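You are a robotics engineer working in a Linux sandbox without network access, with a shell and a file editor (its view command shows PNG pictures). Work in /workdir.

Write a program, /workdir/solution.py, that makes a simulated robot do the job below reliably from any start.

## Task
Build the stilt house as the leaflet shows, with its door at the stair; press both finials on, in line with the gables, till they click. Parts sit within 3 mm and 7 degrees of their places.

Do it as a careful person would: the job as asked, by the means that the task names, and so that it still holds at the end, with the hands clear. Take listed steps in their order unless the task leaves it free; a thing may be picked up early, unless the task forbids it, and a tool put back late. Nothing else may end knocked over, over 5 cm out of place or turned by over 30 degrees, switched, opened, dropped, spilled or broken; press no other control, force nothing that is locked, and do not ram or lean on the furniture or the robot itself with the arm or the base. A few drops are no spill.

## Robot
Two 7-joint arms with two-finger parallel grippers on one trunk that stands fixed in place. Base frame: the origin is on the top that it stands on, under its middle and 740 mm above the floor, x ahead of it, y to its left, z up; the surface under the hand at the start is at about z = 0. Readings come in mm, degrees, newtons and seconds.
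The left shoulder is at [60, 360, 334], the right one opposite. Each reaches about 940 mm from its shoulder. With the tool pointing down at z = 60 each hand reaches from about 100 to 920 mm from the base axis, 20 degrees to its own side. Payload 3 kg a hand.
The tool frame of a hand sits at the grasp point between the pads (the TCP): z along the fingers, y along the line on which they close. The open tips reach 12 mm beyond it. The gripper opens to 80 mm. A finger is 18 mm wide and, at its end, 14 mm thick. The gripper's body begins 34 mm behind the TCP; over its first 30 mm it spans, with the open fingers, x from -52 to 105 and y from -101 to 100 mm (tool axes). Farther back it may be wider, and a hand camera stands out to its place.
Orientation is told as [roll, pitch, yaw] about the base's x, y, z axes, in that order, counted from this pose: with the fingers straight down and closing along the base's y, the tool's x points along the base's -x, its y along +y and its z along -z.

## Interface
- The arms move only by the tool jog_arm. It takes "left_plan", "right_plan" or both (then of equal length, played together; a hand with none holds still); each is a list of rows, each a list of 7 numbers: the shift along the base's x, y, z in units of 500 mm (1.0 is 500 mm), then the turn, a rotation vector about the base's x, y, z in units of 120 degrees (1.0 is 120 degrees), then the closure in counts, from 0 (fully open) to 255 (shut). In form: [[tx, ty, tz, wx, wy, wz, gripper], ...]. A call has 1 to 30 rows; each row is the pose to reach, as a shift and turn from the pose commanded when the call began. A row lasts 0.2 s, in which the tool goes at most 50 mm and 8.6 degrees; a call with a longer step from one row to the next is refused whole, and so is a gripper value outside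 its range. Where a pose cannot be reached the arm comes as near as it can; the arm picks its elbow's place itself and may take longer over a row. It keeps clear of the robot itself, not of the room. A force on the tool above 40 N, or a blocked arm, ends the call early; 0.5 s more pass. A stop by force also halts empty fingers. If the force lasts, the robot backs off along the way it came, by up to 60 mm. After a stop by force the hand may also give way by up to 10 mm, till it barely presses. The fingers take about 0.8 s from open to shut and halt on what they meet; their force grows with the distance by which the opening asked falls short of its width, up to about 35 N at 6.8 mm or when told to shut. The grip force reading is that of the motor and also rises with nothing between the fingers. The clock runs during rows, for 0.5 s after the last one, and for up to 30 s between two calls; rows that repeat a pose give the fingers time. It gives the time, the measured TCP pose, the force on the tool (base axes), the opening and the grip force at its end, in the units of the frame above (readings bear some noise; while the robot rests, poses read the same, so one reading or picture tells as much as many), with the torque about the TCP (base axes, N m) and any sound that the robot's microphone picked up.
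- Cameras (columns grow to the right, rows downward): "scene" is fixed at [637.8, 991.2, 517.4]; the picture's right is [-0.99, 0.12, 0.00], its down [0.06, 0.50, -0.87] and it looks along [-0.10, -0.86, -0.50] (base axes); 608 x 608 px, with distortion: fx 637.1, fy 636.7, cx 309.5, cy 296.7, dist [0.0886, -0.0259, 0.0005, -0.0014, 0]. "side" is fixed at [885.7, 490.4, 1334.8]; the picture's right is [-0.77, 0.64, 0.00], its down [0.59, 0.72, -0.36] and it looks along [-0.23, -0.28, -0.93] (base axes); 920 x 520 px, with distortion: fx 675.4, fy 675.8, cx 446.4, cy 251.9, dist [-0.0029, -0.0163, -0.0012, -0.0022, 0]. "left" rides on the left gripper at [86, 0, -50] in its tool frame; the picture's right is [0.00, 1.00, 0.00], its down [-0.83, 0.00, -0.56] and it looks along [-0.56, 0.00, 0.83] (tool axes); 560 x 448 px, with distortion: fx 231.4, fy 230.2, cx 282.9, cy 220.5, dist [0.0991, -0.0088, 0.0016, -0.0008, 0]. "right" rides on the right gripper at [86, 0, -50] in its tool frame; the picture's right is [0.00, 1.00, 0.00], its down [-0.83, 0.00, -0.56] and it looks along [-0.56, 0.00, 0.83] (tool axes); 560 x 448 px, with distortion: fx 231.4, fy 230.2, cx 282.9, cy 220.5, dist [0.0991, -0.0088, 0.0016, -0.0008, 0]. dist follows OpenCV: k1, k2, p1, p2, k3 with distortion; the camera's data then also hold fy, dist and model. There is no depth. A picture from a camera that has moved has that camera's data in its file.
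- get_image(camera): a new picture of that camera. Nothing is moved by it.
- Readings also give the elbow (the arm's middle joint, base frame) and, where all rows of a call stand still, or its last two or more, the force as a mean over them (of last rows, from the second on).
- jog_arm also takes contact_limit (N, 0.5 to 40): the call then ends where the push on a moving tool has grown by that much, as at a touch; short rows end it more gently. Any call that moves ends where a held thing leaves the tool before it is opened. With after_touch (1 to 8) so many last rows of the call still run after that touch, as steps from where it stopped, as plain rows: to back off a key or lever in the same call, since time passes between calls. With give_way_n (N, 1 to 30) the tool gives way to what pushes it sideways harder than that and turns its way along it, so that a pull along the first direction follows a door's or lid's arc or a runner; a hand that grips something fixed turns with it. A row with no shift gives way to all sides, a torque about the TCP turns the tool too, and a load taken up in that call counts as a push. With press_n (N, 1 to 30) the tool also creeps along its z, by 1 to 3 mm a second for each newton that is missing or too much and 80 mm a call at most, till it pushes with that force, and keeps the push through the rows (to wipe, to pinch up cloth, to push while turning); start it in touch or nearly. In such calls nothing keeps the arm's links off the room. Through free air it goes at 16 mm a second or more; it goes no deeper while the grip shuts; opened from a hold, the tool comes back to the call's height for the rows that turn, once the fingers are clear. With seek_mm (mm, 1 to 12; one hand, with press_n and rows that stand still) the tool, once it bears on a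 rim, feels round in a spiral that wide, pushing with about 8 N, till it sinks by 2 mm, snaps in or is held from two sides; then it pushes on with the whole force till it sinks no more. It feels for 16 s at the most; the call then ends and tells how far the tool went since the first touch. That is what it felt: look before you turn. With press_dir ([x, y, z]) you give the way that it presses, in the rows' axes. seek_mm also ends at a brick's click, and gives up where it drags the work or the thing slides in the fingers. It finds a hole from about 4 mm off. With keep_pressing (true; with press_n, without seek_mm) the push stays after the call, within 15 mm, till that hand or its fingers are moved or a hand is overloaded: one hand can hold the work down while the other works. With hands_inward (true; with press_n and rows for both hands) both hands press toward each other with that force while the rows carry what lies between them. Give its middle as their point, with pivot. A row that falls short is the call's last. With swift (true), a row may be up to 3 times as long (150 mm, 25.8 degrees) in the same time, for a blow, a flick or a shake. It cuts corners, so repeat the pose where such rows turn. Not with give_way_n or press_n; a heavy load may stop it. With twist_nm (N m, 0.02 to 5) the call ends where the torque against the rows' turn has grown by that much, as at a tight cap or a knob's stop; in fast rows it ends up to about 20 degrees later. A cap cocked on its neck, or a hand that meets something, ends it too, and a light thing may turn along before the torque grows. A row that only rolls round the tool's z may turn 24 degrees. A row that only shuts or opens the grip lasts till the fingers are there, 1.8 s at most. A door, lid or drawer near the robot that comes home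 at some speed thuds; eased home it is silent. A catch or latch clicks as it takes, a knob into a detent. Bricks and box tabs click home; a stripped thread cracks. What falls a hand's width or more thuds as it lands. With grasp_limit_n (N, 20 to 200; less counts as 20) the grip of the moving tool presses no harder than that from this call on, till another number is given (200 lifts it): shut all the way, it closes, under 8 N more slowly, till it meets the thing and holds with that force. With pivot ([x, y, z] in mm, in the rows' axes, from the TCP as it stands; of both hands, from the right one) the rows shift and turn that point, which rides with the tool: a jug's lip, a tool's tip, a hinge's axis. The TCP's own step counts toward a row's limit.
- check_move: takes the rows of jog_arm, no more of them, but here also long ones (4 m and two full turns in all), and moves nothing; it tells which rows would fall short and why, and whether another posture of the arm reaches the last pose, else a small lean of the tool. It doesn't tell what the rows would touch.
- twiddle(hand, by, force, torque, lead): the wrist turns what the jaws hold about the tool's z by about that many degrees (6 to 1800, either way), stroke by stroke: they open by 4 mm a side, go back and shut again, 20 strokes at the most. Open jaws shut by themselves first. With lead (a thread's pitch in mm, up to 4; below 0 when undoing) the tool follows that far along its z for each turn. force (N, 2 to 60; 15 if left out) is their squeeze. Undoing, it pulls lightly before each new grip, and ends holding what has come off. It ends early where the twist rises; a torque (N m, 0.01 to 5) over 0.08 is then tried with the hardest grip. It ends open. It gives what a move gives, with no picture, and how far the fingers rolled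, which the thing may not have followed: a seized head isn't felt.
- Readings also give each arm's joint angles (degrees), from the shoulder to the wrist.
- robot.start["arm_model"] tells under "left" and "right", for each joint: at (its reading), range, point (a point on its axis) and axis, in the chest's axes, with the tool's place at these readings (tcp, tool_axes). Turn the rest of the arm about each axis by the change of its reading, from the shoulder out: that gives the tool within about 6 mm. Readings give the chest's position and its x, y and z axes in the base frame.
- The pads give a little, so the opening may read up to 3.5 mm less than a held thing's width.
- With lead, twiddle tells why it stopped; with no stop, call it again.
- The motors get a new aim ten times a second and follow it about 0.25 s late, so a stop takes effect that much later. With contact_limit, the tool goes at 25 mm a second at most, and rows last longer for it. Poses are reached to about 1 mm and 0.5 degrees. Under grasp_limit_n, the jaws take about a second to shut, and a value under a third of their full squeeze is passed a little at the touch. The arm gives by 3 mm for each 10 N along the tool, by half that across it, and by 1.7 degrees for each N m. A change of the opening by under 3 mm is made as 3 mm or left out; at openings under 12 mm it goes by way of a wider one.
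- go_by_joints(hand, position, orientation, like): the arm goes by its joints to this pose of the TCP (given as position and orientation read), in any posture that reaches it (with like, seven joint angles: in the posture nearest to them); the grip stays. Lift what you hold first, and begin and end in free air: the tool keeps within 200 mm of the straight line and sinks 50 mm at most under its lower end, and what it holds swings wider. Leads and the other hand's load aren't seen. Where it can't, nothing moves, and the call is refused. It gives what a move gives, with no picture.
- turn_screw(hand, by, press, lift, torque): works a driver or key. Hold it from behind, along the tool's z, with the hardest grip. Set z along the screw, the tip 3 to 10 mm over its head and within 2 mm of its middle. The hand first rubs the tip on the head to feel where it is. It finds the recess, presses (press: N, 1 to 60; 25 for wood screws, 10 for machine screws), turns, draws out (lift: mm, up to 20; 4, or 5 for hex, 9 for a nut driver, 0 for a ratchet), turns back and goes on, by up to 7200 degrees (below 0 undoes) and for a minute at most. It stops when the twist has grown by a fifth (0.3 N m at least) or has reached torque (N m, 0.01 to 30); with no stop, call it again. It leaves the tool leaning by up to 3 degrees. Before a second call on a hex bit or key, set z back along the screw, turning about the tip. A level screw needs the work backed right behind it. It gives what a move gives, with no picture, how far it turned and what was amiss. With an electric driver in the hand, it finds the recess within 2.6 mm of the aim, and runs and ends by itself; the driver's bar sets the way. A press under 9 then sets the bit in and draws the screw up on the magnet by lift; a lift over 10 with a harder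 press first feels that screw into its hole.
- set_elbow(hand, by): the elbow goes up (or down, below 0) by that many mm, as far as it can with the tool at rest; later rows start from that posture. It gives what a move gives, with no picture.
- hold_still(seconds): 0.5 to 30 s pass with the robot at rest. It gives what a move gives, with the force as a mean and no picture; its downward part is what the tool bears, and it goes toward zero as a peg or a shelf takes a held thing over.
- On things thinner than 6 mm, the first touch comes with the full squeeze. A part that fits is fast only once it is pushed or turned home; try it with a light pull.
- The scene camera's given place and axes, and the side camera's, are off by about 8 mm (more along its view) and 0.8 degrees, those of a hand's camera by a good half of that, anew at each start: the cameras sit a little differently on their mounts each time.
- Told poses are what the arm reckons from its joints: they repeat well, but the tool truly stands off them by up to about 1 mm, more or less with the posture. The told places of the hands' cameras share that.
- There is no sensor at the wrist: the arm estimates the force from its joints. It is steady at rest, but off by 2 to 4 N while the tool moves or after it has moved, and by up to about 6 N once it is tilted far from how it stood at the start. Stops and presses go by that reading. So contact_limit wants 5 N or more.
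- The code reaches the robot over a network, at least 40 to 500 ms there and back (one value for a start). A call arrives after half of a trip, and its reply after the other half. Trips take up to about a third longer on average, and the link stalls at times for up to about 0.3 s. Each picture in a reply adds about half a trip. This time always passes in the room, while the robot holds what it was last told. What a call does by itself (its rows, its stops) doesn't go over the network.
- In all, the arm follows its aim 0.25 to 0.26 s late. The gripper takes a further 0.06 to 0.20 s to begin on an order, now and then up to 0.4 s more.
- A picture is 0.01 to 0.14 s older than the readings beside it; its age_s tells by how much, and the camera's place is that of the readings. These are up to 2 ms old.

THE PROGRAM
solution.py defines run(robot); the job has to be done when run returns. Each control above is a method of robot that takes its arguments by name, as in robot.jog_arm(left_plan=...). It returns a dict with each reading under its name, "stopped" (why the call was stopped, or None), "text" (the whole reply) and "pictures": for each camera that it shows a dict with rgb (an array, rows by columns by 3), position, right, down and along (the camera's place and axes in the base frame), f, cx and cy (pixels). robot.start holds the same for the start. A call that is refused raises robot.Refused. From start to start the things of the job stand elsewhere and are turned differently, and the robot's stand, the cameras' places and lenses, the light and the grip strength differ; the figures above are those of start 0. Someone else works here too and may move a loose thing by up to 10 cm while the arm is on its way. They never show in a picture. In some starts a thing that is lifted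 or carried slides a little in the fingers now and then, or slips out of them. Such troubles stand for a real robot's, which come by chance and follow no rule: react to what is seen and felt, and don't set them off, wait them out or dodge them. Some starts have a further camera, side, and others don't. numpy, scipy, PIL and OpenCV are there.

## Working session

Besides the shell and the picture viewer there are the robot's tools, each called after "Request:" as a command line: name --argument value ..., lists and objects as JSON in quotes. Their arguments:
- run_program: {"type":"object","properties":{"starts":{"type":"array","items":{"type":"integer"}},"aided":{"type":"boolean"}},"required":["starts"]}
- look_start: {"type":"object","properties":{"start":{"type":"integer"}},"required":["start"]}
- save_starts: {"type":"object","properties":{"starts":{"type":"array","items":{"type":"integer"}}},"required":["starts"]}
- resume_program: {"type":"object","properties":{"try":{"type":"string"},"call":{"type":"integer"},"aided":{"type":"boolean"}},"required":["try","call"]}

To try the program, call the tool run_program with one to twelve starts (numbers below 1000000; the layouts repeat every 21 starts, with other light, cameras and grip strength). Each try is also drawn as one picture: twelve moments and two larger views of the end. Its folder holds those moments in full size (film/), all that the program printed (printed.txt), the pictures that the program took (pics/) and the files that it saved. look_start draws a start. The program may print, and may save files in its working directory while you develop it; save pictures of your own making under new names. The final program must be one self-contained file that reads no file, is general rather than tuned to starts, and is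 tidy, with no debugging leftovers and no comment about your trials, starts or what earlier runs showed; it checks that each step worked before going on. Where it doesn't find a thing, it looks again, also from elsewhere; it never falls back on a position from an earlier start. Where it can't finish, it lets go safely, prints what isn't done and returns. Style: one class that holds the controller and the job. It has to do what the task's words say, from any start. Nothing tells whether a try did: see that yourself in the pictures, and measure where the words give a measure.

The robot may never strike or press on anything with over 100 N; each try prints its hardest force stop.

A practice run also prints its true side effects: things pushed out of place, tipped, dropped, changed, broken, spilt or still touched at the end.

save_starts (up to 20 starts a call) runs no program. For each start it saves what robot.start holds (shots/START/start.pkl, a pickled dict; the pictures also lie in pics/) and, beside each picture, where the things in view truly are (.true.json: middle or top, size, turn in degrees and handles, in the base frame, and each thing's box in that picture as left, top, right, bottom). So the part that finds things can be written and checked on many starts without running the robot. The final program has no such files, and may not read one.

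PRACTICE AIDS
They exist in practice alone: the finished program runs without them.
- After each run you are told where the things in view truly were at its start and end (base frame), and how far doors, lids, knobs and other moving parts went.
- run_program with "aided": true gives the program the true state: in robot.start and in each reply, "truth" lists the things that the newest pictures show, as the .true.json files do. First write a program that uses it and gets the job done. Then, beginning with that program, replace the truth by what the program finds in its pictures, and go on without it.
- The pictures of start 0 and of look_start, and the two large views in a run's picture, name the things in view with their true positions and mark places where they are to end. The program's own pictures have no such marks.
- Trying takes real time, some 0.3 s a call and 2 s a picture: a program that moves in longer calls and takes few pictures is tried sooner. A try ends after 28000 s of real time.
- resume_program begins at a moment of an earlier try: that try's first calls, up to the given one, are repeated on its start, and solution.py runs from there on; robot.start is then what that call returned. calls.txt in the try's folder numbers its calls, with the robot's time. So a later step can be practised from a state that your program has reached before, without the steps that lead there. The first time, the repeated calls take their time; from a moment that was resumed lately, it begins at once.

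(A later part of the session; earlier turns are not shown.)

```bash
cd /workdir/dev; cat > t8.py <<'E'
"""why a lying part cannot be picked"""
from rp import *
import collections
np.set_printoptions(precision=1,suppress=True)
for cp in sys.argv[1:]:
    b=from_cp('/workdir/runs/'+cp); b.things+=b.missing; b.missing=[]
    seat=b.open_seats()[0]; th=b.candidates(seat)[0]
    print(cp,th.kind,b.middle(th),'normal',th.pose[:3,1].round(2).tolist(),'lowest %.1f'%b.lowest(th),'headroom',b.has_headroom(th,th.pose),'beyond %.0f'%b.beyond_table(b.middle(th)[:2]))
    C=collections.Counter(); things=b.standing(th)
    for g in b.grasps(th.shape):
        tool=th.pose@g.tool; lean=b.lean(tool,(0,0,-1))
        if lean>65: continue
        key=(g.width,)
        if b.least(b.hand_boxes(10),tool,2)<=-1: C[key+('table0',)]+=1; continue
        c,o=b.room_at(th,th.pose,g,(4,7,10),False)
        if not o:
            gaps=[(min(b.hand_gap(b.over(tool,h),g.width+8,[t],10) for h in (0,12,30,60)),t.kind) for t in things]
            m=min(gaps); C[key+('table' if m[0]==0 and max(gaps)[0]==0 else m[1] if m[0]<2 else 'own',)]+=1; continue
        ok=[bool(b.access(a,th,th.pose,g,o)) for a in b.arms.values()]
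        C[key+('OK' if any(ok) else 'no access',)]+=1
    print(sorted(C.items()))
E
python t8.py 029_start27/cp_330.pkl 029_start29/cp_362.pkl; python t6.py 029_start27/cp_330.pkl; echo;  python t6.py 029_start29/cp_362.pkl; sed -n 1,124p ../src/p3_arm.py | grep -n "hand_boxes" -A16 | head -40
```

```text
029_start27/cp_330.pkl gable [673.1 -65.    9.6] normal [-0.19, -0.05, -0.98] lowest 0.0 headroom True beyond 56
[((36, 'board'), 44), ((36, 'table0'), 16)]
029_start29/cp_362.pkl door wall [678.1 -14.5   3. ] normal [0.01, -0.01, -1.0] lowest 0.1 headroom True beyond 58
[((11, 'floor'), 16), ((11, 'table'), 8), ((50, 'board'), 12), ((50, 'table'), 22), ((50, 'table0'), 78), ((50, 'wall rack'), 16), ((58, 'board'), 14), ((58, 'floor'), 12), ((58, 'table'), 26), ((58, 'table0'), 112), ((58, 'wall rack'), 4)]
[665. -94.  10.] -; [673. -95.  10.] -; 
111:    def hand_boxes(opening):
112-        """The hand in its tool frame as boxes by two corners; the first four are the fingers."""
113-        half = opening / 2
114-        return np.array([[(-9.5, half, -10), (9.5, half + 15, 12)],
115-                         [(-9.5, -half - 15, -10), (9.5, -half, 12)],
116-                         [(-11, half, -36), (11, half + 26, -10)],
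117-                         [(-11, -half - 26, -36), (11, -half, -10)],
118-                         [(-21, -102, -52), (21, 102, -34)],
119-                         [(-32, -104, -105), (32, 104, -52)],
120-                         [(-53, -18, -88), (-27, 18, -37)],
121-                         [(70, -16, -90), (107, 16, -43)],
122-                         [(30, -8, -100), (75, 8, -65)],
123-                         [(-47, -100, -155), (47, 100, -100)]], float)
124-
```

```bash
cd /workdir/dev; cat > t9.py <<'E'
"""top-down rectified views of the table from the first looks of runs"""
from rp import *
ims=[];L=[]
for name in sys.argv[1:]:
    run,R,SN=records(name); b=from_cp(sorted(glob.glob(run+'/cp_*.pkl'),key=lambda p:int(p.split('_')[-1][:-4]))[0])
    V=views_between(b,R[:30]+[R[0]]*10,1,22)
    xs,ys=np.meshgrid(np.arange(1000,0,-3.),np.arange(900,-700,-3.),indexing='ij'); P=np.column_stack([xs.ravel(),ys.ravel(),0*xs.ravel()])
    acc=[]
    for n,v in V.items():
        cam=b.camera(v); q=b.carry(inv(cam),P); ok=q[:,2]>50; u=q[:,:2]/np.maximum(q[:,2:],1); ok&=norm(u,axis=1)<1.3
        r2=(u**2).sum(1,keepdims=True); px=u*(1+0.1*r2-0.009*r2**2)*v.focus+v.centre
        ok&=(px[:,0]>0)&(px[:,0]<559)&(px[:,1]>0)&(px[:,1]<330)
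        im=cv2.remap(v.image,np.float32(px[:,0].reshape(xs.shape)),np.float32(px[:,1].reshape(xs.shape)),cv2.INTER_LINEAR); im[~ok.reshape(xs.shape)]=np.nan; acc.append(im)
    im=np.nan_to_num(np.nanmedian(acc,axis=0)).astype(np.uint8).copy()
    for d,c in ((0,(0,0,255)),(60,(255,0,0))):
        m=(b.beyond_table(P[:,:2])<d).reshape(xs.shape).astype(np.uint8); cv2.drawContours(im,cv2.findContours(m,cv2.RETR_EXTERNAL,cv2.CHAIN_APPROX_SIMPLE)[0],-1,c,1)
    for x in (700,800,900): cv2.line(im,(0,int((1000-x)/3)),(30,int((1000-x)/3)),(255,255,0),1)
    ims.append(im); L.append(name[-2:])
mosaic(ims,'/workdir/v/a.png',cols=3,labels=L)
E
python t9.py 029_start21 029_start22 029_start23 029_start24 029_start25 029_start27 029_start29 029_start30 029_start32 2>&1 | grep -v Warn | tail -3
```

```text
  im=np.nan_to_num(np.nanmedian(acc,axis=0)).astype(np.uint8).copy()
```

View /workdir/v/a.png

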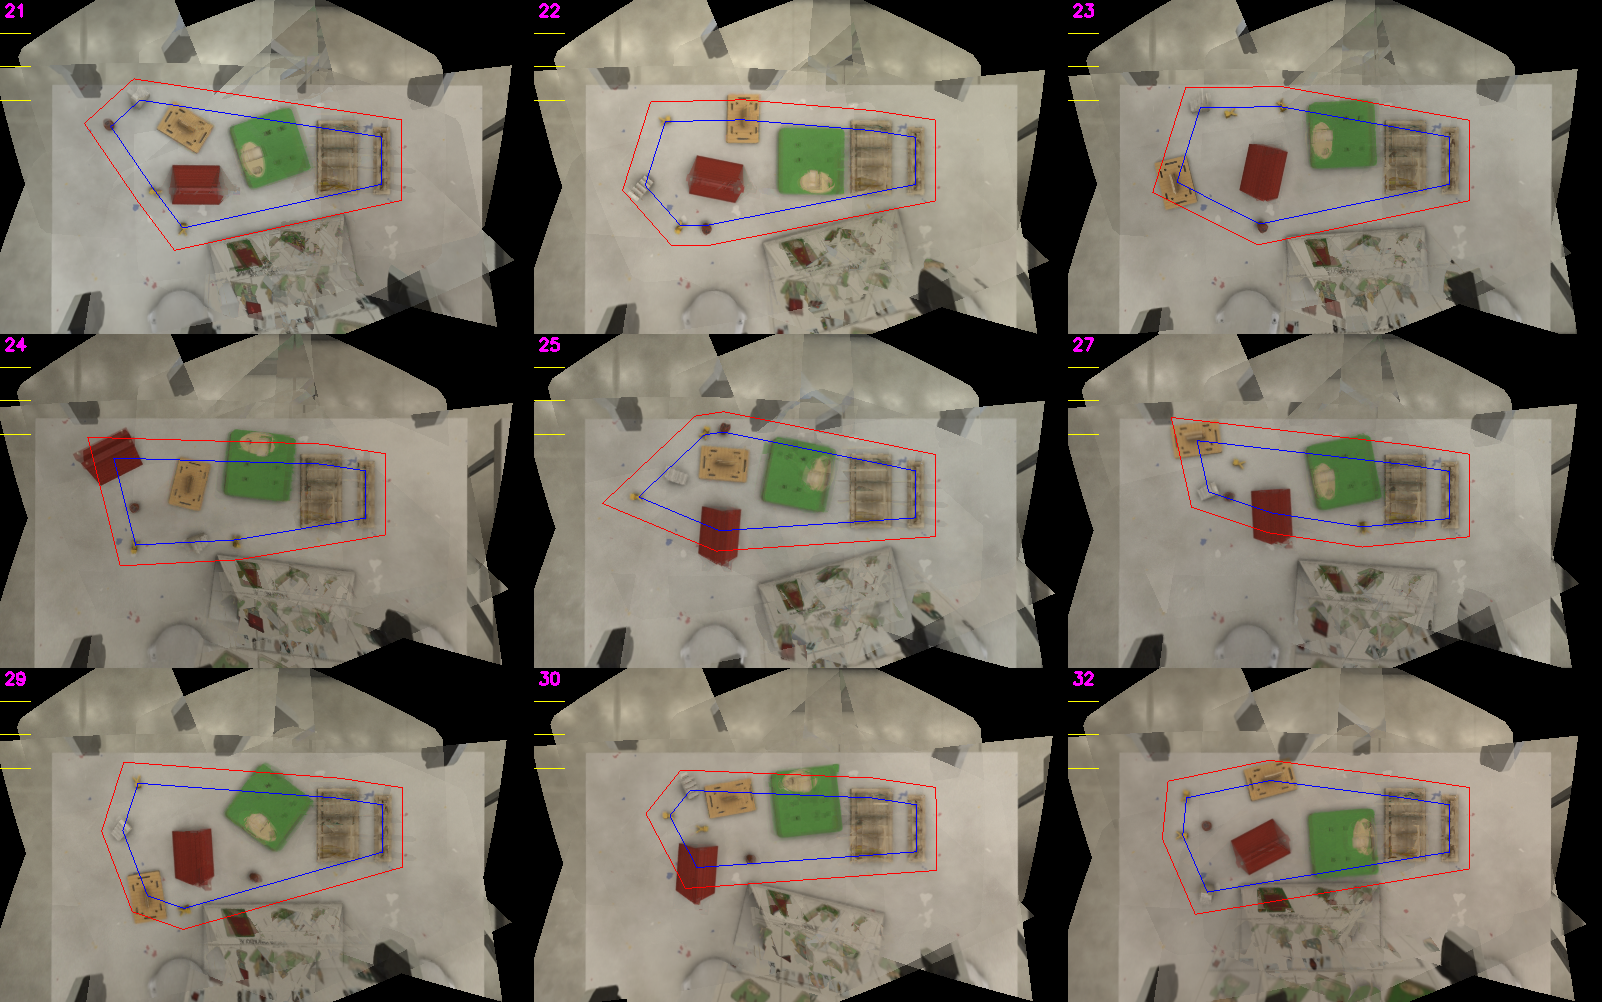

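```bash
cd /workdir/dev; cat > t10.py <<'E'
from rp import *
import warnings; warnings.simplefilter('ignore')
seen=set()
for run in sorted(glob.glob('/workdir/runs/02[0-9]_*')):
    st=int(run.split('start')[1])
    cps=sorted(glob.glob(run+'/cp_*.pkl'),key=lambda p:int(p.split('_')[-1][:-4]))
    if st in seen or not cps or not os.path.exists(run+'/replay.pkl'): continue
    f=open(run+'/replay.pkl','rb'); R=[]
    try:
        while len(R)<24:
            r=pickle.load(f)
            if r[0]!='snap': R.append(r)
    except Exception: continue
    if 'arm_model' not in R[0][2] or R[0][2]['clock']>1: continue
    seen.add(st); b=B(NS(start=decode(R[0][2])))
    V=views_between(b,R,1,22)
    xs,ys=np.meshgrid(np.arange(600,900,3.),np.arange(-700,900,3.),indexing='ij'); P=np.column_stack([xs.ravel(),ys.ravel(),0*xs.ravel()]); acc=[]
    for n,v in V.items():
        cam=b.camera(v); q=b.carry(inv(cam),P); ok=q[:,2]>50; u=q[:,:2]/np.maximum(q[:,2:],1); ok&=norm(u,axis=1)<1.3
        r2=(u**2).sum(1,keepdims=True); px=u*(1+0.1*r2-0.009*r2**2)*v.focus+v.centre
        ok&=(px[:,0]>0)&(px[:,0]<559)&(px[:,1]>0)&(px[:,1]<330)
        im=cv2.remap(v.image,np.float32(px[:,0].reshape(xs.shape)),np.float32(px[:,1].reshape(xs.shape)),cv2.INTER_LINEAR).mean(2); im[~ok.reshape(xs.shape)]=np.nan; acc.append(im)
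    acc=np.array(acc); gx=np.nanmedian((acc[:,:-3]-acc[:,3:])[:,:,80:430],axis=(0,2)); gy=np.nanmedian((acc[:,:45,:-3]-acc[:,:45,3:]),axis=(0,1))
    print(st,st%21,xs[np.nanargmax(abs(gx))+1,0],ys[0,np.nanargmax(abs(np.nan_to_num(gy[:110])))+1],ys[0,420+np.nanargmax(abs(np.nan_to_num(gy[420:])))+1],end=' | ')
E
timeout 500 python t10.py
```

```text
Traceback (most recent call last):
  File "/workdir/dev/t10.py", line 7, in <module>
    if st in seen or not cps or not os.path.exists(run+'/replay.pkl'): continue
                                    ^^
NameError: name 'os' is not defined. Did you forget to import 'os'?
```

```bash
cd /workdir/dev; sed -i 's/^import warnings;/import os, warnings;/' t10.py; timeout 550 python t10.py 2>&1 | tail -5
```

```text
10 10 693.0 -544.0 740.0 | 11 11 747.0 -553.0 749.0 | 13 13 744.0 -619.0 749.0 | 14 14 750.0 -556.0 752.0 | 18 18 741.0 -553.0 743.0 | 19 19 648.0 -496.0 872.0 | 20 20 747.0 -556.0 752.0 | 6 6 747.0 -610.0 752.0 | 64 1 747.0 -553.0 746.0 | 66 3 747.0 -601.0 794.0 | 69 6 744.0 -622.0 737.0 | 73 10 696.0 -550.0 746.0 | 74 11 744.0 -619.0 746.0 | 75 12 747.0 -556.0 746.0 | 81 18 747.0 -619.0 746.0 | 82 19 648.0 -505.0 833.0 | 100 16 750.0 -556.0 749.0 | 84 0 636.0 -568.0 737.0 | 86 2 747.0 -547.0 749.0 | 88 4 741.0 -613.0 749.0 | 89 5 741.0 -613.0 746.0 | 91 7 741.0 -613.0 743.0 | 92 8 744.0 -622.0 752.0 | 93 9 741.0 -565.0 743.0 | 99 15 747.0 -550.0 746.0 | 101 17 744.0 -622.0 740.0 | 104 20 750.0 -556.0 752.0 | 105 0 747.0 -625.0 743.0 | 106 1 744.0 -619.0 749.0 | 109 4 747.0 -547.0 749.0 | 110 5 747.0 -613.0 743.0 | 114 9 741.0 -616.0 740.0 | 115 10 693.0 -547.0 740.0 | 117 12 738.0 -616.0 734.0 | 118 13 744.0 -547.0 749.0 | 119 14 741.0 -622.0 740.0 | 21 0 741.0 -547.0 743.0 | 22 1 747.0 -550.0 749.0 | 23 2 750.0 -559.0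 752.0 | 24 3 750.0 -610.0 797.0 | 25 4 846.0 -547.0 734.0 | 26 5 741.0 -622.0 740.0 | 27 6 741.0 -556.0 734.0 | 28 7 747.0 -562.0 749.0 | 29 8 741.0 -571.0 740.0 | 30 9 738.0 -613.0 740.0 | 31 10 693.0 -550.0 737.0 | 32 11 747.0 -553.0 737.0 | 
```

```bash
cd /workdir; grep -n -E "MISS|Trying|DROP|drag|stopped=stopped.*(40|above|blocked)|Not done|==|stroke|hand over" runs/029_start30/log.txt | cut -c1-200 | sed -n 5,70p
```

```text
15:== stilt 0 @call 63 t=130
22:== stilt 1 @call 82 t=164
31:== stilt 2 @call 104 t=202
38:== stilt 3 @call 126 t=239
42: [137] hand over right w12 > w12
44:Trying again: the stilt has slid too far in the fingers.
45:== stilt 3 @call 145 t=288
46: [145] hand over right w12 > w12
50:Trying again: the stilt has slid too far in the fingers.
51:== stilt 3 @call 165 t=333
55: [171] MISS stilt by lose m0.52 at [570.  420.   30.1] 
56:Trying again: the stilt had to be laid down as it hung.
62:== stilt 3 @call 184 t=371
66: [192] hand over left w12 > w12
73:== floor 4 @call 220 t=446
76:DROP injected at call 230 [611. 314.  94.]
77: [230] MISS floor by lose m0.85 at [609.9 313.7  88.2] held
78:Trying again: the floor has left the fingers.
82:== floor 4 @call 242 t=488
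89:== window wall 5 @call 261 t=519
92:DROP injected at call 274 [535. -14. 175.]
93: [274] MISS window wall by lose m0.49 at [532.6  25.  146. ] held
94:Trying again: the window wall has left the fingers.
102:== window wall 5 @call 290 t=580
109:== door wall 6 @call 314 t=633
113:DROP injected at call 325 [622. -77. 172.]
114: [325] MISS door wall by lose m0.46 at [620.3 -33.6 151.7] held
115:Trying again: the door wall has left the fingers.
121: [335] MISS board by check_things m0.73 at [598.7  89.7   9.1] 
125:== door wall 6 @call 348 t=705
129: [356] hand over right w11 > w5
154: [410] MISS door wall by lose m0.03 at [612.2  91.3  95.3] 
155:Trying again: the door wall is not seen in its seat.
163: [424] MISS window wall by check_things m0.18 at [540.8  81.7  95.1] 
171:== window wall 5 @call 436 t=889
189:== door wall 6 @call 469 t=951
191: [474] MISS door wall by lose m0.18 at [620.4  91.4  91. ] 
192:Trying again: the door wall is not where it was.
196:== gable 7 @call 490 t=989
200:DROP injected at call 501 [527. -75. 190.]
201: [501] MISS gable by lose m0.48 at [527.6 -76.  161.8] held
202:Trying again: the gable has left the fingers.
208:== gable 7 @call 513 t=1038
226:== gable 8 @call 549 t=1099
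227: [549] drag gable from [ 574.  -106.4   19.1] by [-26.  15.   0.]
232:  stroke True [548.  -91.6  32.1] [ 1.4 -1.1  3.1]
233: [556] MISS gable by lose m0.82 at [548.  -91.6  17.5] 
234:Trying again: the gable had to be drawn out.
238:== gable 8 @call 568 t=1138
241: [576] MISS gable by lose m0.73 at [551.7 -93.1  19.3] 
242:Trying again: the gable is not felt where it was seen.
246:== gable 8 @call 588 t=1177
249: [598] MISS gable by lose m0.75 at [551.6 -93.8  19.1] 
250:Trying again: the gable is not felt where it was seen.
254:== gable 8 @call 614 t=1227
257: [622] MISS gable by lose m0.72 at [551.6 -93.5  19.2] 
258:Trying again: the gable is not felt where it was seen.
262:== gable 8 @call 634 t=1266
265: [644] MISS gable by lose m0.78 at [551.6 -93.5  19.2] 
266:Trying again: the gable is not felt where it was seen.
270:== gable 8 @call 658 t=1313
273: [668] MISS gable by lose m0.75 at [552.6 -90.6  19.2] 
274:Trying again: the gable is not felt where it was seen.
278:== gable 8 @call 683 t=1366
281: [696] MISS gable by lose m0.81 at [552.4 -91.4  19.1] 
282:Trying again: the gable is not felt where it was seen.
```

```bash
cd /workdir; sed -n 113,195p runs/029_start30/log.txt | cut -c1-175; tail -30 runs/029_start30/log.txt | cut -c1-170
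```

```text
DROP injected at call 325 [622. -77. 172.]
 [325] MISS door wall by lose m0.46 at [620.3 -33.6 151.7] held
Trying again: the door wall has left the fingers.
   find level=True 0.23 (array([ 652., -106.,   37.]), [0.0, 0.0, 1.0])
   find level=False 0.83 (array([ 660., -109.,    7.]), [0.99, 0.02, -0.12])
  [331] best place door wall m0.83 views 3 [ 660.4 -109.     7.1] [0.99, 0.02, -0.12]
  [335] best place door wall m0.83 views 5 [ 660.3 -109.1    6.8] [0.99, 0.02, -0.12]
  check gabl 0.54/852 boar 0.30/1551
 [335] MISS board by check_things m0.73 at [598.7  89.7   9.1] 
  [343] best place board m0.83 views 3 [598.2  88.5   9.2] [-0.01, -0.0, 1.0]
  [348] best place board m0.82 views 5 [598.3  88.6   9.2] [-0.0, -0.0, 1.0]
  check stil 0.20/50 stil 0.20/38 stil 0.26/69 stil 0.34/81 floo 0.57/2130 wind 0.42/1788
== door wall 6 @call 348 t=705
 plan right c29 w11 lean 7/7 open 27/27
 [351] confirm m0.87 [ 0.2  0.1 -0.1] [ 0.  -0.   0.1]
 [356] load m0.84/0.80 s1 [-0.1  0.4 -0.2] [-0.2 -0.   0.2] base None vis [387]
 [356] hand over right w11 > w5
 [365] load m0.69/0.67 s2 [0.1 0.2 1.4] [-0.1 -0.  -0. ] base None vis [119, 391]
 [372] load m0.77/0.77 s2 [ 0.4 -0.4  0.1] [-0.7  0.1  0.6] base None vis [93, 482]
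 [376] load m0.60/0.63 s4 [ 2.3 -0.1 -2.4] [ 0.8  1.2 -0.1] base [ 0.1  0.  -0.1] [-0.1  0.1  0. ] vis [87, 433]
 [379] load m0.48/0.55 s1 [0.2 0.1 0.7] [-0.3  0.4  0.1] base [-0.  -0.2 -0.1] [-0.1 -0.  -0. ] vis [90, 387]
   [381] jog_arm stopped=stopped in row 9 (left hand): the force on the tool changed by as much as was asked; the commanded pose now lies on the row's line, as far along as th
 lower 4.8 F [-1.  2.  3.] off [1.7 0.9 5.1]
   [383] jog_arm stopped=stopped in row 6 (left hand): the force on the tool changed by as much as was asked; the commanded pose now lies on the row's line, as far along as th
  rub 2 4.8 -> 4.8
   [385] jog_arm stopped=stopped in row 6 (left hand): the force on the tool changed by as much as was asked; the commanded pose now lies on the row's line, as far along as th
  rub 3.2 4.8 -> 4.6
 [388] load m0.60/0.62 s6 [-4.4  1.9 -0.4] [-0.3 -1.1 -0.8] base [0.3 0.5 0.2] [-0.   0.   0.1] vis [79, 396]
 [391] load m0.52/0.60 s1 [-1.   0.  -0.8] [ 0.1 -0.4 -0.2] base [0.3 0.6 0.2] [0.  0.  0.3] vis [77, 390]
   [393] jog_arm stopped=stopped in row 8 (left hand): the force on the tool changed by as much as was asked; the commanded pose now lies on the row's line, as far along as th
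 lower 7.4 F [-1.8  1.6  1.4] off [0.6 0.3 7.4]
   [395] jog_arm stopped=stopped in row 5 (left hand): the force on the tool changed by as much as was asked; the commanded pose now lies on the row's line, as far along as th
  rub 2 7.4 -> 7.2
   [397] jog_arm stopped=stopped in row 5 (left hand): the force on the tool changed by as much as was asked; the commanded pose now lies on the row's line, as far along as th
  rub 3.2 7.2 -> 7.2
 [400] load m0.48/0.53 s1 [0.6 0.1 0.5] [-0.1 -0.3  0.1] base [0.  0.1 0.1] [ 0.   0.  -0.2] vis [78, 385]
   [402] jog_arm stopped=stopped in row 8 (left hand): the force on the tool changed by as much as was asked; the commanded pose now lies on the row's line, as far along as th
 lower 6.5 F [-1.8  0.4  2.1] off [0.8 0.3 6.7]
   [404] jog_arm stopped=stopped in row 5 (left hand): the force on the tool changed by as much as was asked; the commanded pose now lies on the row's line, as far along as th
  rub 2 6.5 -> 6.1
  rub 3.2 6.1 -> 1.9
 [410] MISS door wall by lose m0.03 at [612.2  91.3  95.3] 
Trying again: the door wall is not seen in its seat.
   find level=True 0.32 (array([622.,  91.,  96.]), [0.01, -0.01, 1.0])
   find level=False 0.44 (array([615.,  93.,  54.]), [-0.27, 0.14, -0.95])
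  [418] best place door wall m0.48 views 3 [619.6  91.1  92. ] [0.19, 0.01, 0.98]
   find level=True 0.54 (array([620.,  91.,  91.]), [0.19, 0.01, 0.98])
   find level=False 0.36 (array([621.,  92.,  92.]), [0.29, -0.14, 0.95])
  [424] best place door wall m0.54 views 5 [620.3  91.3  91. ] [0.19, 0.01, 0.98]
  check stil 0.24/56 stil 0.22/51 stil 0.21/69 stil 0.26/85 floo 0.19/1939 boar 0.65/1394 wind 0.11/1847
 [424] MISS window wall by check_things m0.18 at [540.8  81.7  95.1] 
   find level=True 0.22 (array([554.,  83.,  95.]), [0.0, 0.0, 1.0])
   find level=False 0.42 (array([550.,  82., 109.]), [0.33, 0.07, 0.94])
  [431] best place window wall m0.42 views 3 [550.   82.8 100.2] [0.2, 0.02, 0.98]
   find level=True 0.34 (array([554.,  82., 100.]), [0.2, 0.02, 0.98])
   find level=False 0.74 (array([551.,  83., 107.]), [0.28, 0.02, 0.96])
  [436] best place window wall m0.74 views 5 [551.1  82.8 107.3] [0.28, 0.02, 0.96]
  check
== window wall 5 @call 436 t=889
 plan left c14 w5 lean 16/0 open 25/21
 [440] confirm m0.58 [ 0.4 -0.1  0.1] [ 0. -0. -0.]
 [447] load m0.60/0.67 s2 [ 0.2  0.9 -0.4] [0.2 0.1 0.2] base [-0.1  0.2  0.2] [-0.  -0.   0.1] vis [135, 226]
 [450] load m0.66/0.71 s1 [0.  0.2 0.2] [-0.3  0.1  0.1] base [ 0.   0.  -0.1] [ 0.  -0.  -0.2] vis [135, 200]
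   [452] jog_arm stopped=stopped in row 8 (left hand): the force on the tool changed by as much as was asked; the commanded pose now lies on the row's line, as far along as th
 lower 6.9 F [-1.2  0.4  1.5] off [ 1.2 -0.6  6.9]
   [454] jog_arm stopped=stopped in row 5 (left hand): the force on the tool changed by as much as was asked; the commanded pose now lies on the row's line, as far along as th
  rub 2 6.9 -> 6.8
   [456] jog_arm stopped=stopped in row 5 (left hand): the force on the tool changed by as much as was asked; the commanded pose now lies on the row's line, as far along as th
  rub 3.2 6.8 -> 6.5
 [459] load m0.65/0.68 s0 [-0.1 -0.1 -0. ] [ 0.1  0.2 -0.1] base [-0.2 -0.   0.1] [-0.  -0.  -0.1] vis [135, 201]
   [461] jog_arm stopped=stopped in row 8 (left hand): the force on the tool changed by as much as was asked; the commanded pose now lies on the row's line, as far along as th
 lower 7.1 F [-2.   1.6  3.3] off [-0.2  0.2  7.1]
   [463] jog_arm stopped=stopped in row 5 (left hand): the force on the tool changed by as much as was asked; the commanded pose now lies on the row's line, as far along as th
  rub 2 7.1 -> 6.7
  rub 3.2 6.7 -> -1.2
 [469] seat m0.58 [ 0.1 -0.9 -0.9] [-0.2  0.   0. ]
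== door wall 6 @call 469 t=951
 plan left c9 w5 lean 11/0 open 25/21
 [474] MISS door wall by lose m0.18 at [620.4  91.4  91. ] 
Trying again: the door wall is not where it was.
  [484] best place door wall m0.74 views 3 [610.8  90.1  95.7] [-0.0, -0.0, 1.0]
  [490] best place door wall m0.77 views 5 [610.8  90.1  95.7] [-0.0, -0.0, 1.0]
  check stil 0.25/50 stil 0.19/47 stil 0.21/42 stil 0.25/47 floo 0.68/1847 boar 0.82/1577 wind 0.63/1818
 lower 18.5 F [-1.6  1.8  7.5] off [ 4.  -1.7 18.6]
 [812] load m0.50/0.48 s1 [ 0.3 -0.1 -0.4] [0.  0.5 0. ] base [-0.  0.  0.] [-0.   0.  -0.2] vis [95, 190]
   [814] jog_arm stopped=stopped in row 2 (left hand): the force on the tool changed by as much as was asked; the commanded pose now lies on the row's line, as far along 
 lower 19.3 F [-2.2  2.   6.6] off [ 5.3 -1.1 19.3]
Trying again: the gable does not go in.
== gable 8 @call 815 t=1602
 [819] load m0.66/0.63 s1 [ 0.6  0.4 -0.5] [-0.4 -0.4  0.3] base [-0.6 -0.1  0.1] [-0.  -0.  -0.1] vis [133, 242]
 [822] load m0.42/0.39 s1 [-0.6 -0.1  0.3] [ 0.2 -0.8 -0.1] base [-0.  -0.2  0.1] [ 0. -0.  0.] vis [133, 180]
   [824] jog_arm stopped=stopped in row 2 (left hand): the force on the tool changed by as much as was asked; the commanded pose now lies on the row's line, as far along 
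 lower 17.5 F [-1.8  1.3  3.5] off [ 3.7 -1.1 17.5]
 [827] load m0.48/0.45 s0 [-0.   0.3 -0.1] [-0.2 -0.2 -0. ] base [-0.  -0.2  0.1] [-0.  -0.  -0.1] vis [132, 183]
   [829] jog_arm stopped=stopped in row 2 (left hand): the force on the tool changed by as much as was asked; the commanded pose now lies on the row's line, as far along 
 lower 16.9 F [-2.6  0.8  4.9] off [ 3.1 -1.8 16.9]
 [832] load m0.46/0.44 s0 [-0.1 -0.1  0.3] [ 0.   0.3 -0.1] base [-0.   0.   0.2] [-0.  -0.   0.1] vis [133, 180]
   [834] jog_arm stopped=stopped in row 2 (left hand): the force on the tool changed by as much as was asked; the commanded pose now lies on the row's line, as far along 
 lower 15.2 F [-1.9  2.6  3.8] off [ 2.7 -1.2 15.3]
 [837] load m0.44/0.40 s1 [-0.4  0.2  0.4] [-0.2 -0.   0.1] base [ 0.1 -0.3  0. ] [ 0.  0. -0.] vis [133, 181]
   [839] jog_arm stopped=stopped in row 3 (left hand): the force on the tool changed by as much as was asked; the commanded pose now lies on the row's line, as far along 
 lower 14.2 F [-1.1  0.7  4.9] off [ 2.2 -1.  14.2]
Trying again: the gable does not go in.
== gable 8 @call 840 t=1638
 [842] load m0.48/0.42 s2 [ 1.3  0.1 -1.6] [0.  0.3 0.2] base None vis [131]
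   [844] jog_arm stopped=stopped in row 9 (left hand): the force on the tool changed by as much as was asked; the commanded pose now lies on the row's line, as far along 
 lower 4.1 F [-3.3  0.4  0.7] off [ 0.7 -0.1  4.1]
 put down [600. 300.   8.]
 plan left c69 w5 lean 60/60 open 21/21
 [849] MISS gable by lose m0.12 at [599.7 299.5  50.5] 
Not done, since the gable is not where it was. Not in place: gable, jar, stair, roof, finial, finial.
END clock 1668 cpu 255 real 2355 calls 853
MISHAPS [('stilt', 1), ('stilt', 3), ('floor', 1), ('window wall', 1), ('door wall', 3), ('gable', 1), ('gable', 12)] OPEN ['gable', 'jar', 'stair', 'roof', 'finial', 'fi
```

```bash
cd /workdir/dev; python calls.py 029_start30 400 412 | cut -c1-200; python - <<'E'
from rp import *
ims=[];L=[]
run,R,SN=records('029_start30')
for n in (398,399,409,410,413,415):
    for m in range(n,n+4):
        name,kw,rep=R[m]
        if name=='get_image' and str(m) not in L: ims.append(cv2.resize(decode(rep)['pictures'][kw['camera']]['rgb'],None,fx=.9,fy=.9,interpolation=cv2.INTER_AREA)); L.append(str(m)); break
mosaic(ims[:6],'/workdir/v/a.png',cols=3,labels=L[:6])
E
```

```text
400 img right
401 jog_ l 1  t808 [607.  134.9 124. ] [  0. -30. -84.] F [-1.5  0.3  1. ] w5.1 g31  
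402 jog_ l 9 {'contact_limit': 8} t811 [607.6 135.7 119.7] [ -0. -30. -84.] F [-1.8  0.4  2.1] w5.1 g31 stopped in row 8 (left hand): the force on the tool changed by as much 
403 jog_ l 20 {'press_n': 2, 'press_dir': [0, 0, -1]} t816 [606.5 135.8 119.8] [ -0. -30. -84.] F [-0.7  2.   1. ] w5.1 g31  
404 jog_ l 5 {'contact_limit': 8} t817 [607.7 136.2 119.3] [  0. -30. -84.] F [-2.2  1.2  2.4] w5.1 g31 stopped in row 5 (left hand): the force on the tool changed by as much 
405 jog_ l 20 {'press_n': 2, 'press_dir': [0, 0, -1]} t822 [607.3 136.  119.4] [ -0. -30. -84.] F [-0.7  1.3  1.8] w5.1 g31  
406 jog_ l 5 {'contact_limit': 8} t824 [608.5 135.7 115.1] [ -1. -30. -83.] F [-0.9  1.2  5.4] w5.1 g31  
407 jog_ l 1  t825 [608.3 135.7 115.3] [ -1. -30. -83.] F [-1.5 -0.2 -0.4] w21.1 g0  
408 jog_ l 6  t827 [606.7 135.7 172. ] [ -0. -30. -84.] F [-0.9  2.   0. ] w21.1 g0  
409 img left
410 img right
411 jog_ r 18  t833 [ 479.4 -438.3  319.8] [-0. -0. -0.] F [-0.2 -3.   2.8] w23.0 g0  
412 jog_ l 13  t836 [574.3  92.7 240.1] [0. 9. 0.] F [ 1.1  0.3 -0.4] w21.1 g0  
```

View /workdir/v/a.png

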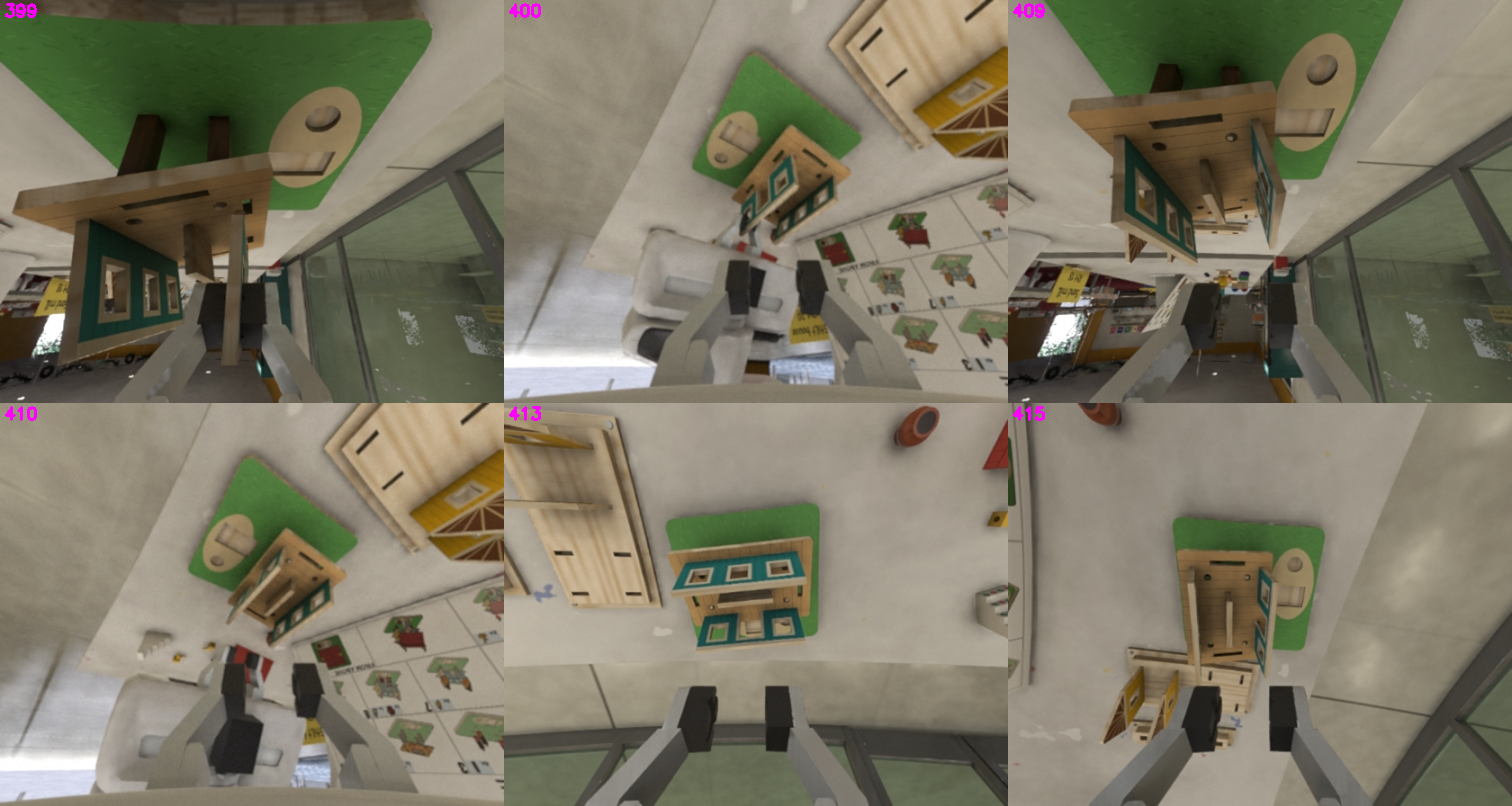

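```bash
cd /workdir; python - <<'E'
import glob,re,collections
C=collections.defaultdict(collections.Counter)
for f in sorted(glob.glob('runs/02[5-9]_*/log.txt')):
    kind=None; seq=[]
    def flush():
        if seq: C[kind][' '.join(seq)]+=1
    for l in open(f):
        if l.startswith('=='): flush(); seq=[]; kind=l.split()[1]
        elif l.startswith(' lower') : seq.append('L' if float(l.split()[1])>2.8 else 'l')
        elif l.startswith('  rub'): seq.append('R' if float(l.split()[-1])>2.8 else 'r')
        elif l.startswith(' put down'): seq.pop()
    flush()
for k,c in C.items(): print(k,dict(c.most_common()))
E
```

```text
None {'L l L L L l L L L L L L L L L L L L L L L L L L': 1, 'L l l L L L L l L l L l L L L L L L L L L L L L L L L L': 1}
stilt {'l': 71, 'L r': 25}
floor {'l': 25}
window {'l': 19, 'L r': 3, 'L R r': 1, 'L R R L R r': 1}
door {'l': 15, 'L r': 4, 'L R R L R R L R r': 2, 'L R R l': 1}
gable {'l': 30, 'L r': 4, 'L L L L': 2, 'L R r': 1, 'L R R l': 1, 'L R R L L L': 1}
jar {'l': 10, 'L r': 4, 'L R r': 1}
stair {'L r': 7, 'l': 7, 'L r r L r': 1}
roof {'l': 15}
finial {'l': 30}
```

```bash
cd /workdir; grep -n "" runs/029_start30/log.txt | sed -n 284,345p | cut -c1-150 | grep -v "find level\|best place\|check "; cd dev; python sn.py 029_start30:812:measure_load 029_start30:822:measure_load 2>&1 | tail -1 || true
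```

```text
286:== gable 8 @call 713 t=1430
287: plan right c197 w36 lean 9/9 open 52/52
288: [716] confirm m0.75 [-0.3 -0.1  0.2] [-0. -0.  0.]
289:   [720] jog_arm stopped=stopped in row 2 (right hand): the held thing left the tool; the commanded pose is now the measured one
290: [720] MISS gable by lose m0.75 at [553.2 -94.9  27.4] held
291:Trying again: the gable has left the fingers.
295:== gable 8 @call 732 t=1465
296: plan right c174 w36 lean 1/1 open 52/52
297: [735] confirm m0.75 [-0.1  0.  -0.2] [ 0. -0. -0.]
298: [740] load m0.62/0.60 s1 [ 1.3 -0.4 -0.3] [-0.3 -0.   0. ] base None vis [223]
299: [740] hand over right w36 > w5
300: [747] load m0.58/0.58 s4 [-3.6  0.5  1.3] [0.1 0.  0.2] base None vis [97, 220]
301: [754] load m0.60/0.62 s2 [0.  0.1 1.4] [0.9 0.4 0.8] base None vis [113, 303]
302: [758] load m0.65/0.66 s2 [ 0.1 -0.7 -1.2] [ 0.5 -0.4  1.2] base [ 0.1 -0.1 -0.2] [ 0.  -0.   0.1] vis [110, 263]
303: [761] load m0.36/0.15 s0 [0.2 0.3 0.3] [-0.  -0.   0.1] base [0.  0.3 0. ] [ 0.  0. -0.] vis [112, 206]
304:   [763] jog_arm stopped=stopped in row 3 (left hand): the force on the tool changed by as much as was asked; the commanded pose now lies on the r
305: lower 10.5 F [-0.8  1.7  3.7] off [ 0.7 -0.6 10.5]
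306:   [765] jog_arm stopped=stopped in row 4 (left hand): the force on the tool changed by as much as was asked; the commanded pose now lies on the r
307:  rub 2 10.5 -> 10.5
308:   [767] jog_arm stopped=stopped in row 5 (left hand): the force on the tool changed by as much as was asked; the commanded pose now lies on the r
309:  rub 3.2 10.5 -> 10.4
310: [770] load m0.49/0.45 s15 [ 9.  -1.5 -7.3] [0.4 7.4 1.2] base [-0.2 -0.  -0.2] [ 0. -0.  0.] vis [133, 176]
311: [773] load m0.48/0.46 s1 [-0.3  0.5 -0.2] [-0.3 -0.5 -0. ] base [-0.1  0.  -0.1] [-0.  0. -0.] vis [131, 194]
312:   [775] jog_arm stopped=stopped in row 2 (left hand): the force on the tool changed by as much as was asked; the commanded pose now lies on the r
313: lower 18.2 F [-1.   1.   3.5] off [ 4.2 -2.  18.2]
314: [778] load m0.47/0.47 s1 [-0.1 -0.2 -0.4] [0.1 0.2 0. ] base [-0.1 -0.2  0.1] [-0.  -0.   0.2] vis [132, 195]
315:   [780] jog_arm stopped=stopped in row 2 (left hand): the force on the tool changed by as much as was asked; the commanded pose now lies on the r
316: lower 12.6 F [0.5 2.2 2.7] off [ 0.8 -0.8 12.6]
317: [783] load m0.56/0.52 s15 [-9.9 -0.7 -5.1] [ 0.5 -9.1 -0.1] base [0.3 0.1 0.2] [ 0.  0. -0.] vis [125, 187]
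318: [786] load m0.54/0.48 s2 [0.1 0.2 1.4] [-0.2  0.3  0. ] base [-0.1 -0.   0.1] [ 0. -0.  0.] vis [134, 188]
319:   [788] jog_arm stopped=stopped in row 2 (left hand): the force on the tool changed by as much as was asked; the commanded pose now lies on the r
320: lower 18.5 F [-1.1  1.9  2.3] off [ 3.4 -1.3 18.5]
321:Trying again: the gable does not go in.
322:== gable 8 @call 789 t=1564
323: [794] load m0.64/0.63 s2 [-1.3 -0.4 -0.9] [ 0.4 -0.1 -0.1] base [-0.1 -0.1  0. ] [-0. -0. -0.] vis [127, 244]
324: [797] load m0.50/0.50 s1 [ 0.6 -0.   0.4] [-0.   0.1  0. ] base [0.2 0.1 0.1] [-0.  0. -0.] vis [96, 190]
325:   [799] jog_arm stopped=stopped in row 2 (left hand): the force on the tool changed by as much as was asked; the commanded pose now lies on the r
326: lower 18.4 F [-1.5  1.1  4.7] off [ 3.6 -1.5 18.4]
327: [802] load m0.45/0.45 s1 [-0.5 -0.   0.1] [-0.1  0.  -0. ] base [0.1 0.1 0. ] [-0.   0.  -0.2] vis [97, 187]
328:   [804] jog_arm stopped=stopped in row 2 (left hand): the force on the tool changed by as much as was asked; the commanded pose now lies on the r
329: lower 18.7 F [-2.2  1.2  5.3] off [ 4.8 -1.1 18.7]
330: [807] load m0.49/0.49 s1 [ 0.6  0.1 -0.4] [ 0.1 -0.2 -0. ] base [0.3 0.2 0. ] [-0.  0. -0.] vis [94, 190]
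331:   [809] jog_arm stopped=stopped in row 2 (left hand): the force on the tool passed its limit at 42 N (the readings are from after the stop); the 
332: lower 18.5 F [-1.6  1.8  7.5] off [ 4.  -1.7 18.6]
333: [812] load m0.50/0.48 s1 [ 0.3 -0.1 -0.4] [0.  0.5 0. ] base [-0.  0.  0.] [-0.   0.  -0.2] vis [95, 190]
334:   [814] jog_arm stopped=stopped in row 2 (left hand): the force on the tool changed by as much as was asked; the commanded pose now lies on the r
335: lower 19.3 F [-2.2  2.   6.6] off [ 5.3 -1.1 19.3]
336:Trying again: the gable does not go in.
337:== gable 8 @call 815 t=1602
338: [819] load m0.66/0.63 s1 [ 0.6  0.4 -0.5] [-0.4 -0.4  0.3] base [-0.6 -0.1  0.1] [-0.  -0.  -0.1] vis [133, 242]
339: [822] load m0.42/0.39 s1 [-0.6 -0.1  0.3] [ 0.2 -0.8 -0.1] base [-0.  -0.2  0.1] [ 0. -0.  0.] vis [133, 180]
340:   [824] jog_arm stopped=stopped in row 2 (left hand): the force on the tool changed by as much as was asked; the commanded pose now lies on the r
341: lower 17.5 F [-1.8  1.3  3.5] off [ 3.7 -1.1 17.5]
342: [827] load m0.48/0.45 s0 [-0.   0.3 -0.1] [-0.2 -0.2 -0. ] base [-0.  -0.2  0.1] [-0.  -0.  -0.1] vis [132, 183]
343:   [829] jog_arm stopped=stopped in row 2 (left hand): the force on the tool changed by as much as was asked; the commanded pose now lies on the r
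344: lower 16.9 F [-2.6  0.8  4.9] off [ 3.1 -1.8 16.9]
345: [832] load m0.46/0.44 s0 [-0.1 -0.1  0.3] [ 0.   0.3 -0.1] base [-0.   0.   0.2] [-0.  -0.   0.1] vis [133, 180]
IndexError: list index out of range
```

```bash
cd /workdir/dev; python sn.py 029_start30:758 029_start30:761 029_start30:797 2>&1 | tail -1; python calls.py 029_start30 757 764 | cut -c1-150
```

```text
757 img left
758 img right
759 jog_ l 6  t1517 [571.1 142.3 163.8] [ 2. -0.  8.] F [-1.   1.2 10. ] w5.1 g32  
760 img left
761 img right
762 jog_ l 2  t1521 [572.1 142.9 163.2] [ 1. -0.  8.] F [-2.7  2.4 25.3] w5.1 g31  
763 jog_ l 9 {'contact_limit': 8} t1522 [571.4 143.1 155.3] [2. 0. 8.] F [-0.8  1.7  3.7] w5.1 g31 stopped in row 3 (left hand): the force on the tool
764 jog_ l 20 {'press_n': 2, 'press_dir': [0, 0, -1]} t1527 [571.2 143.6 155.5] [2. 0. 8.] F [-0.6  1.1 -0.1] w5.1 g31  
```

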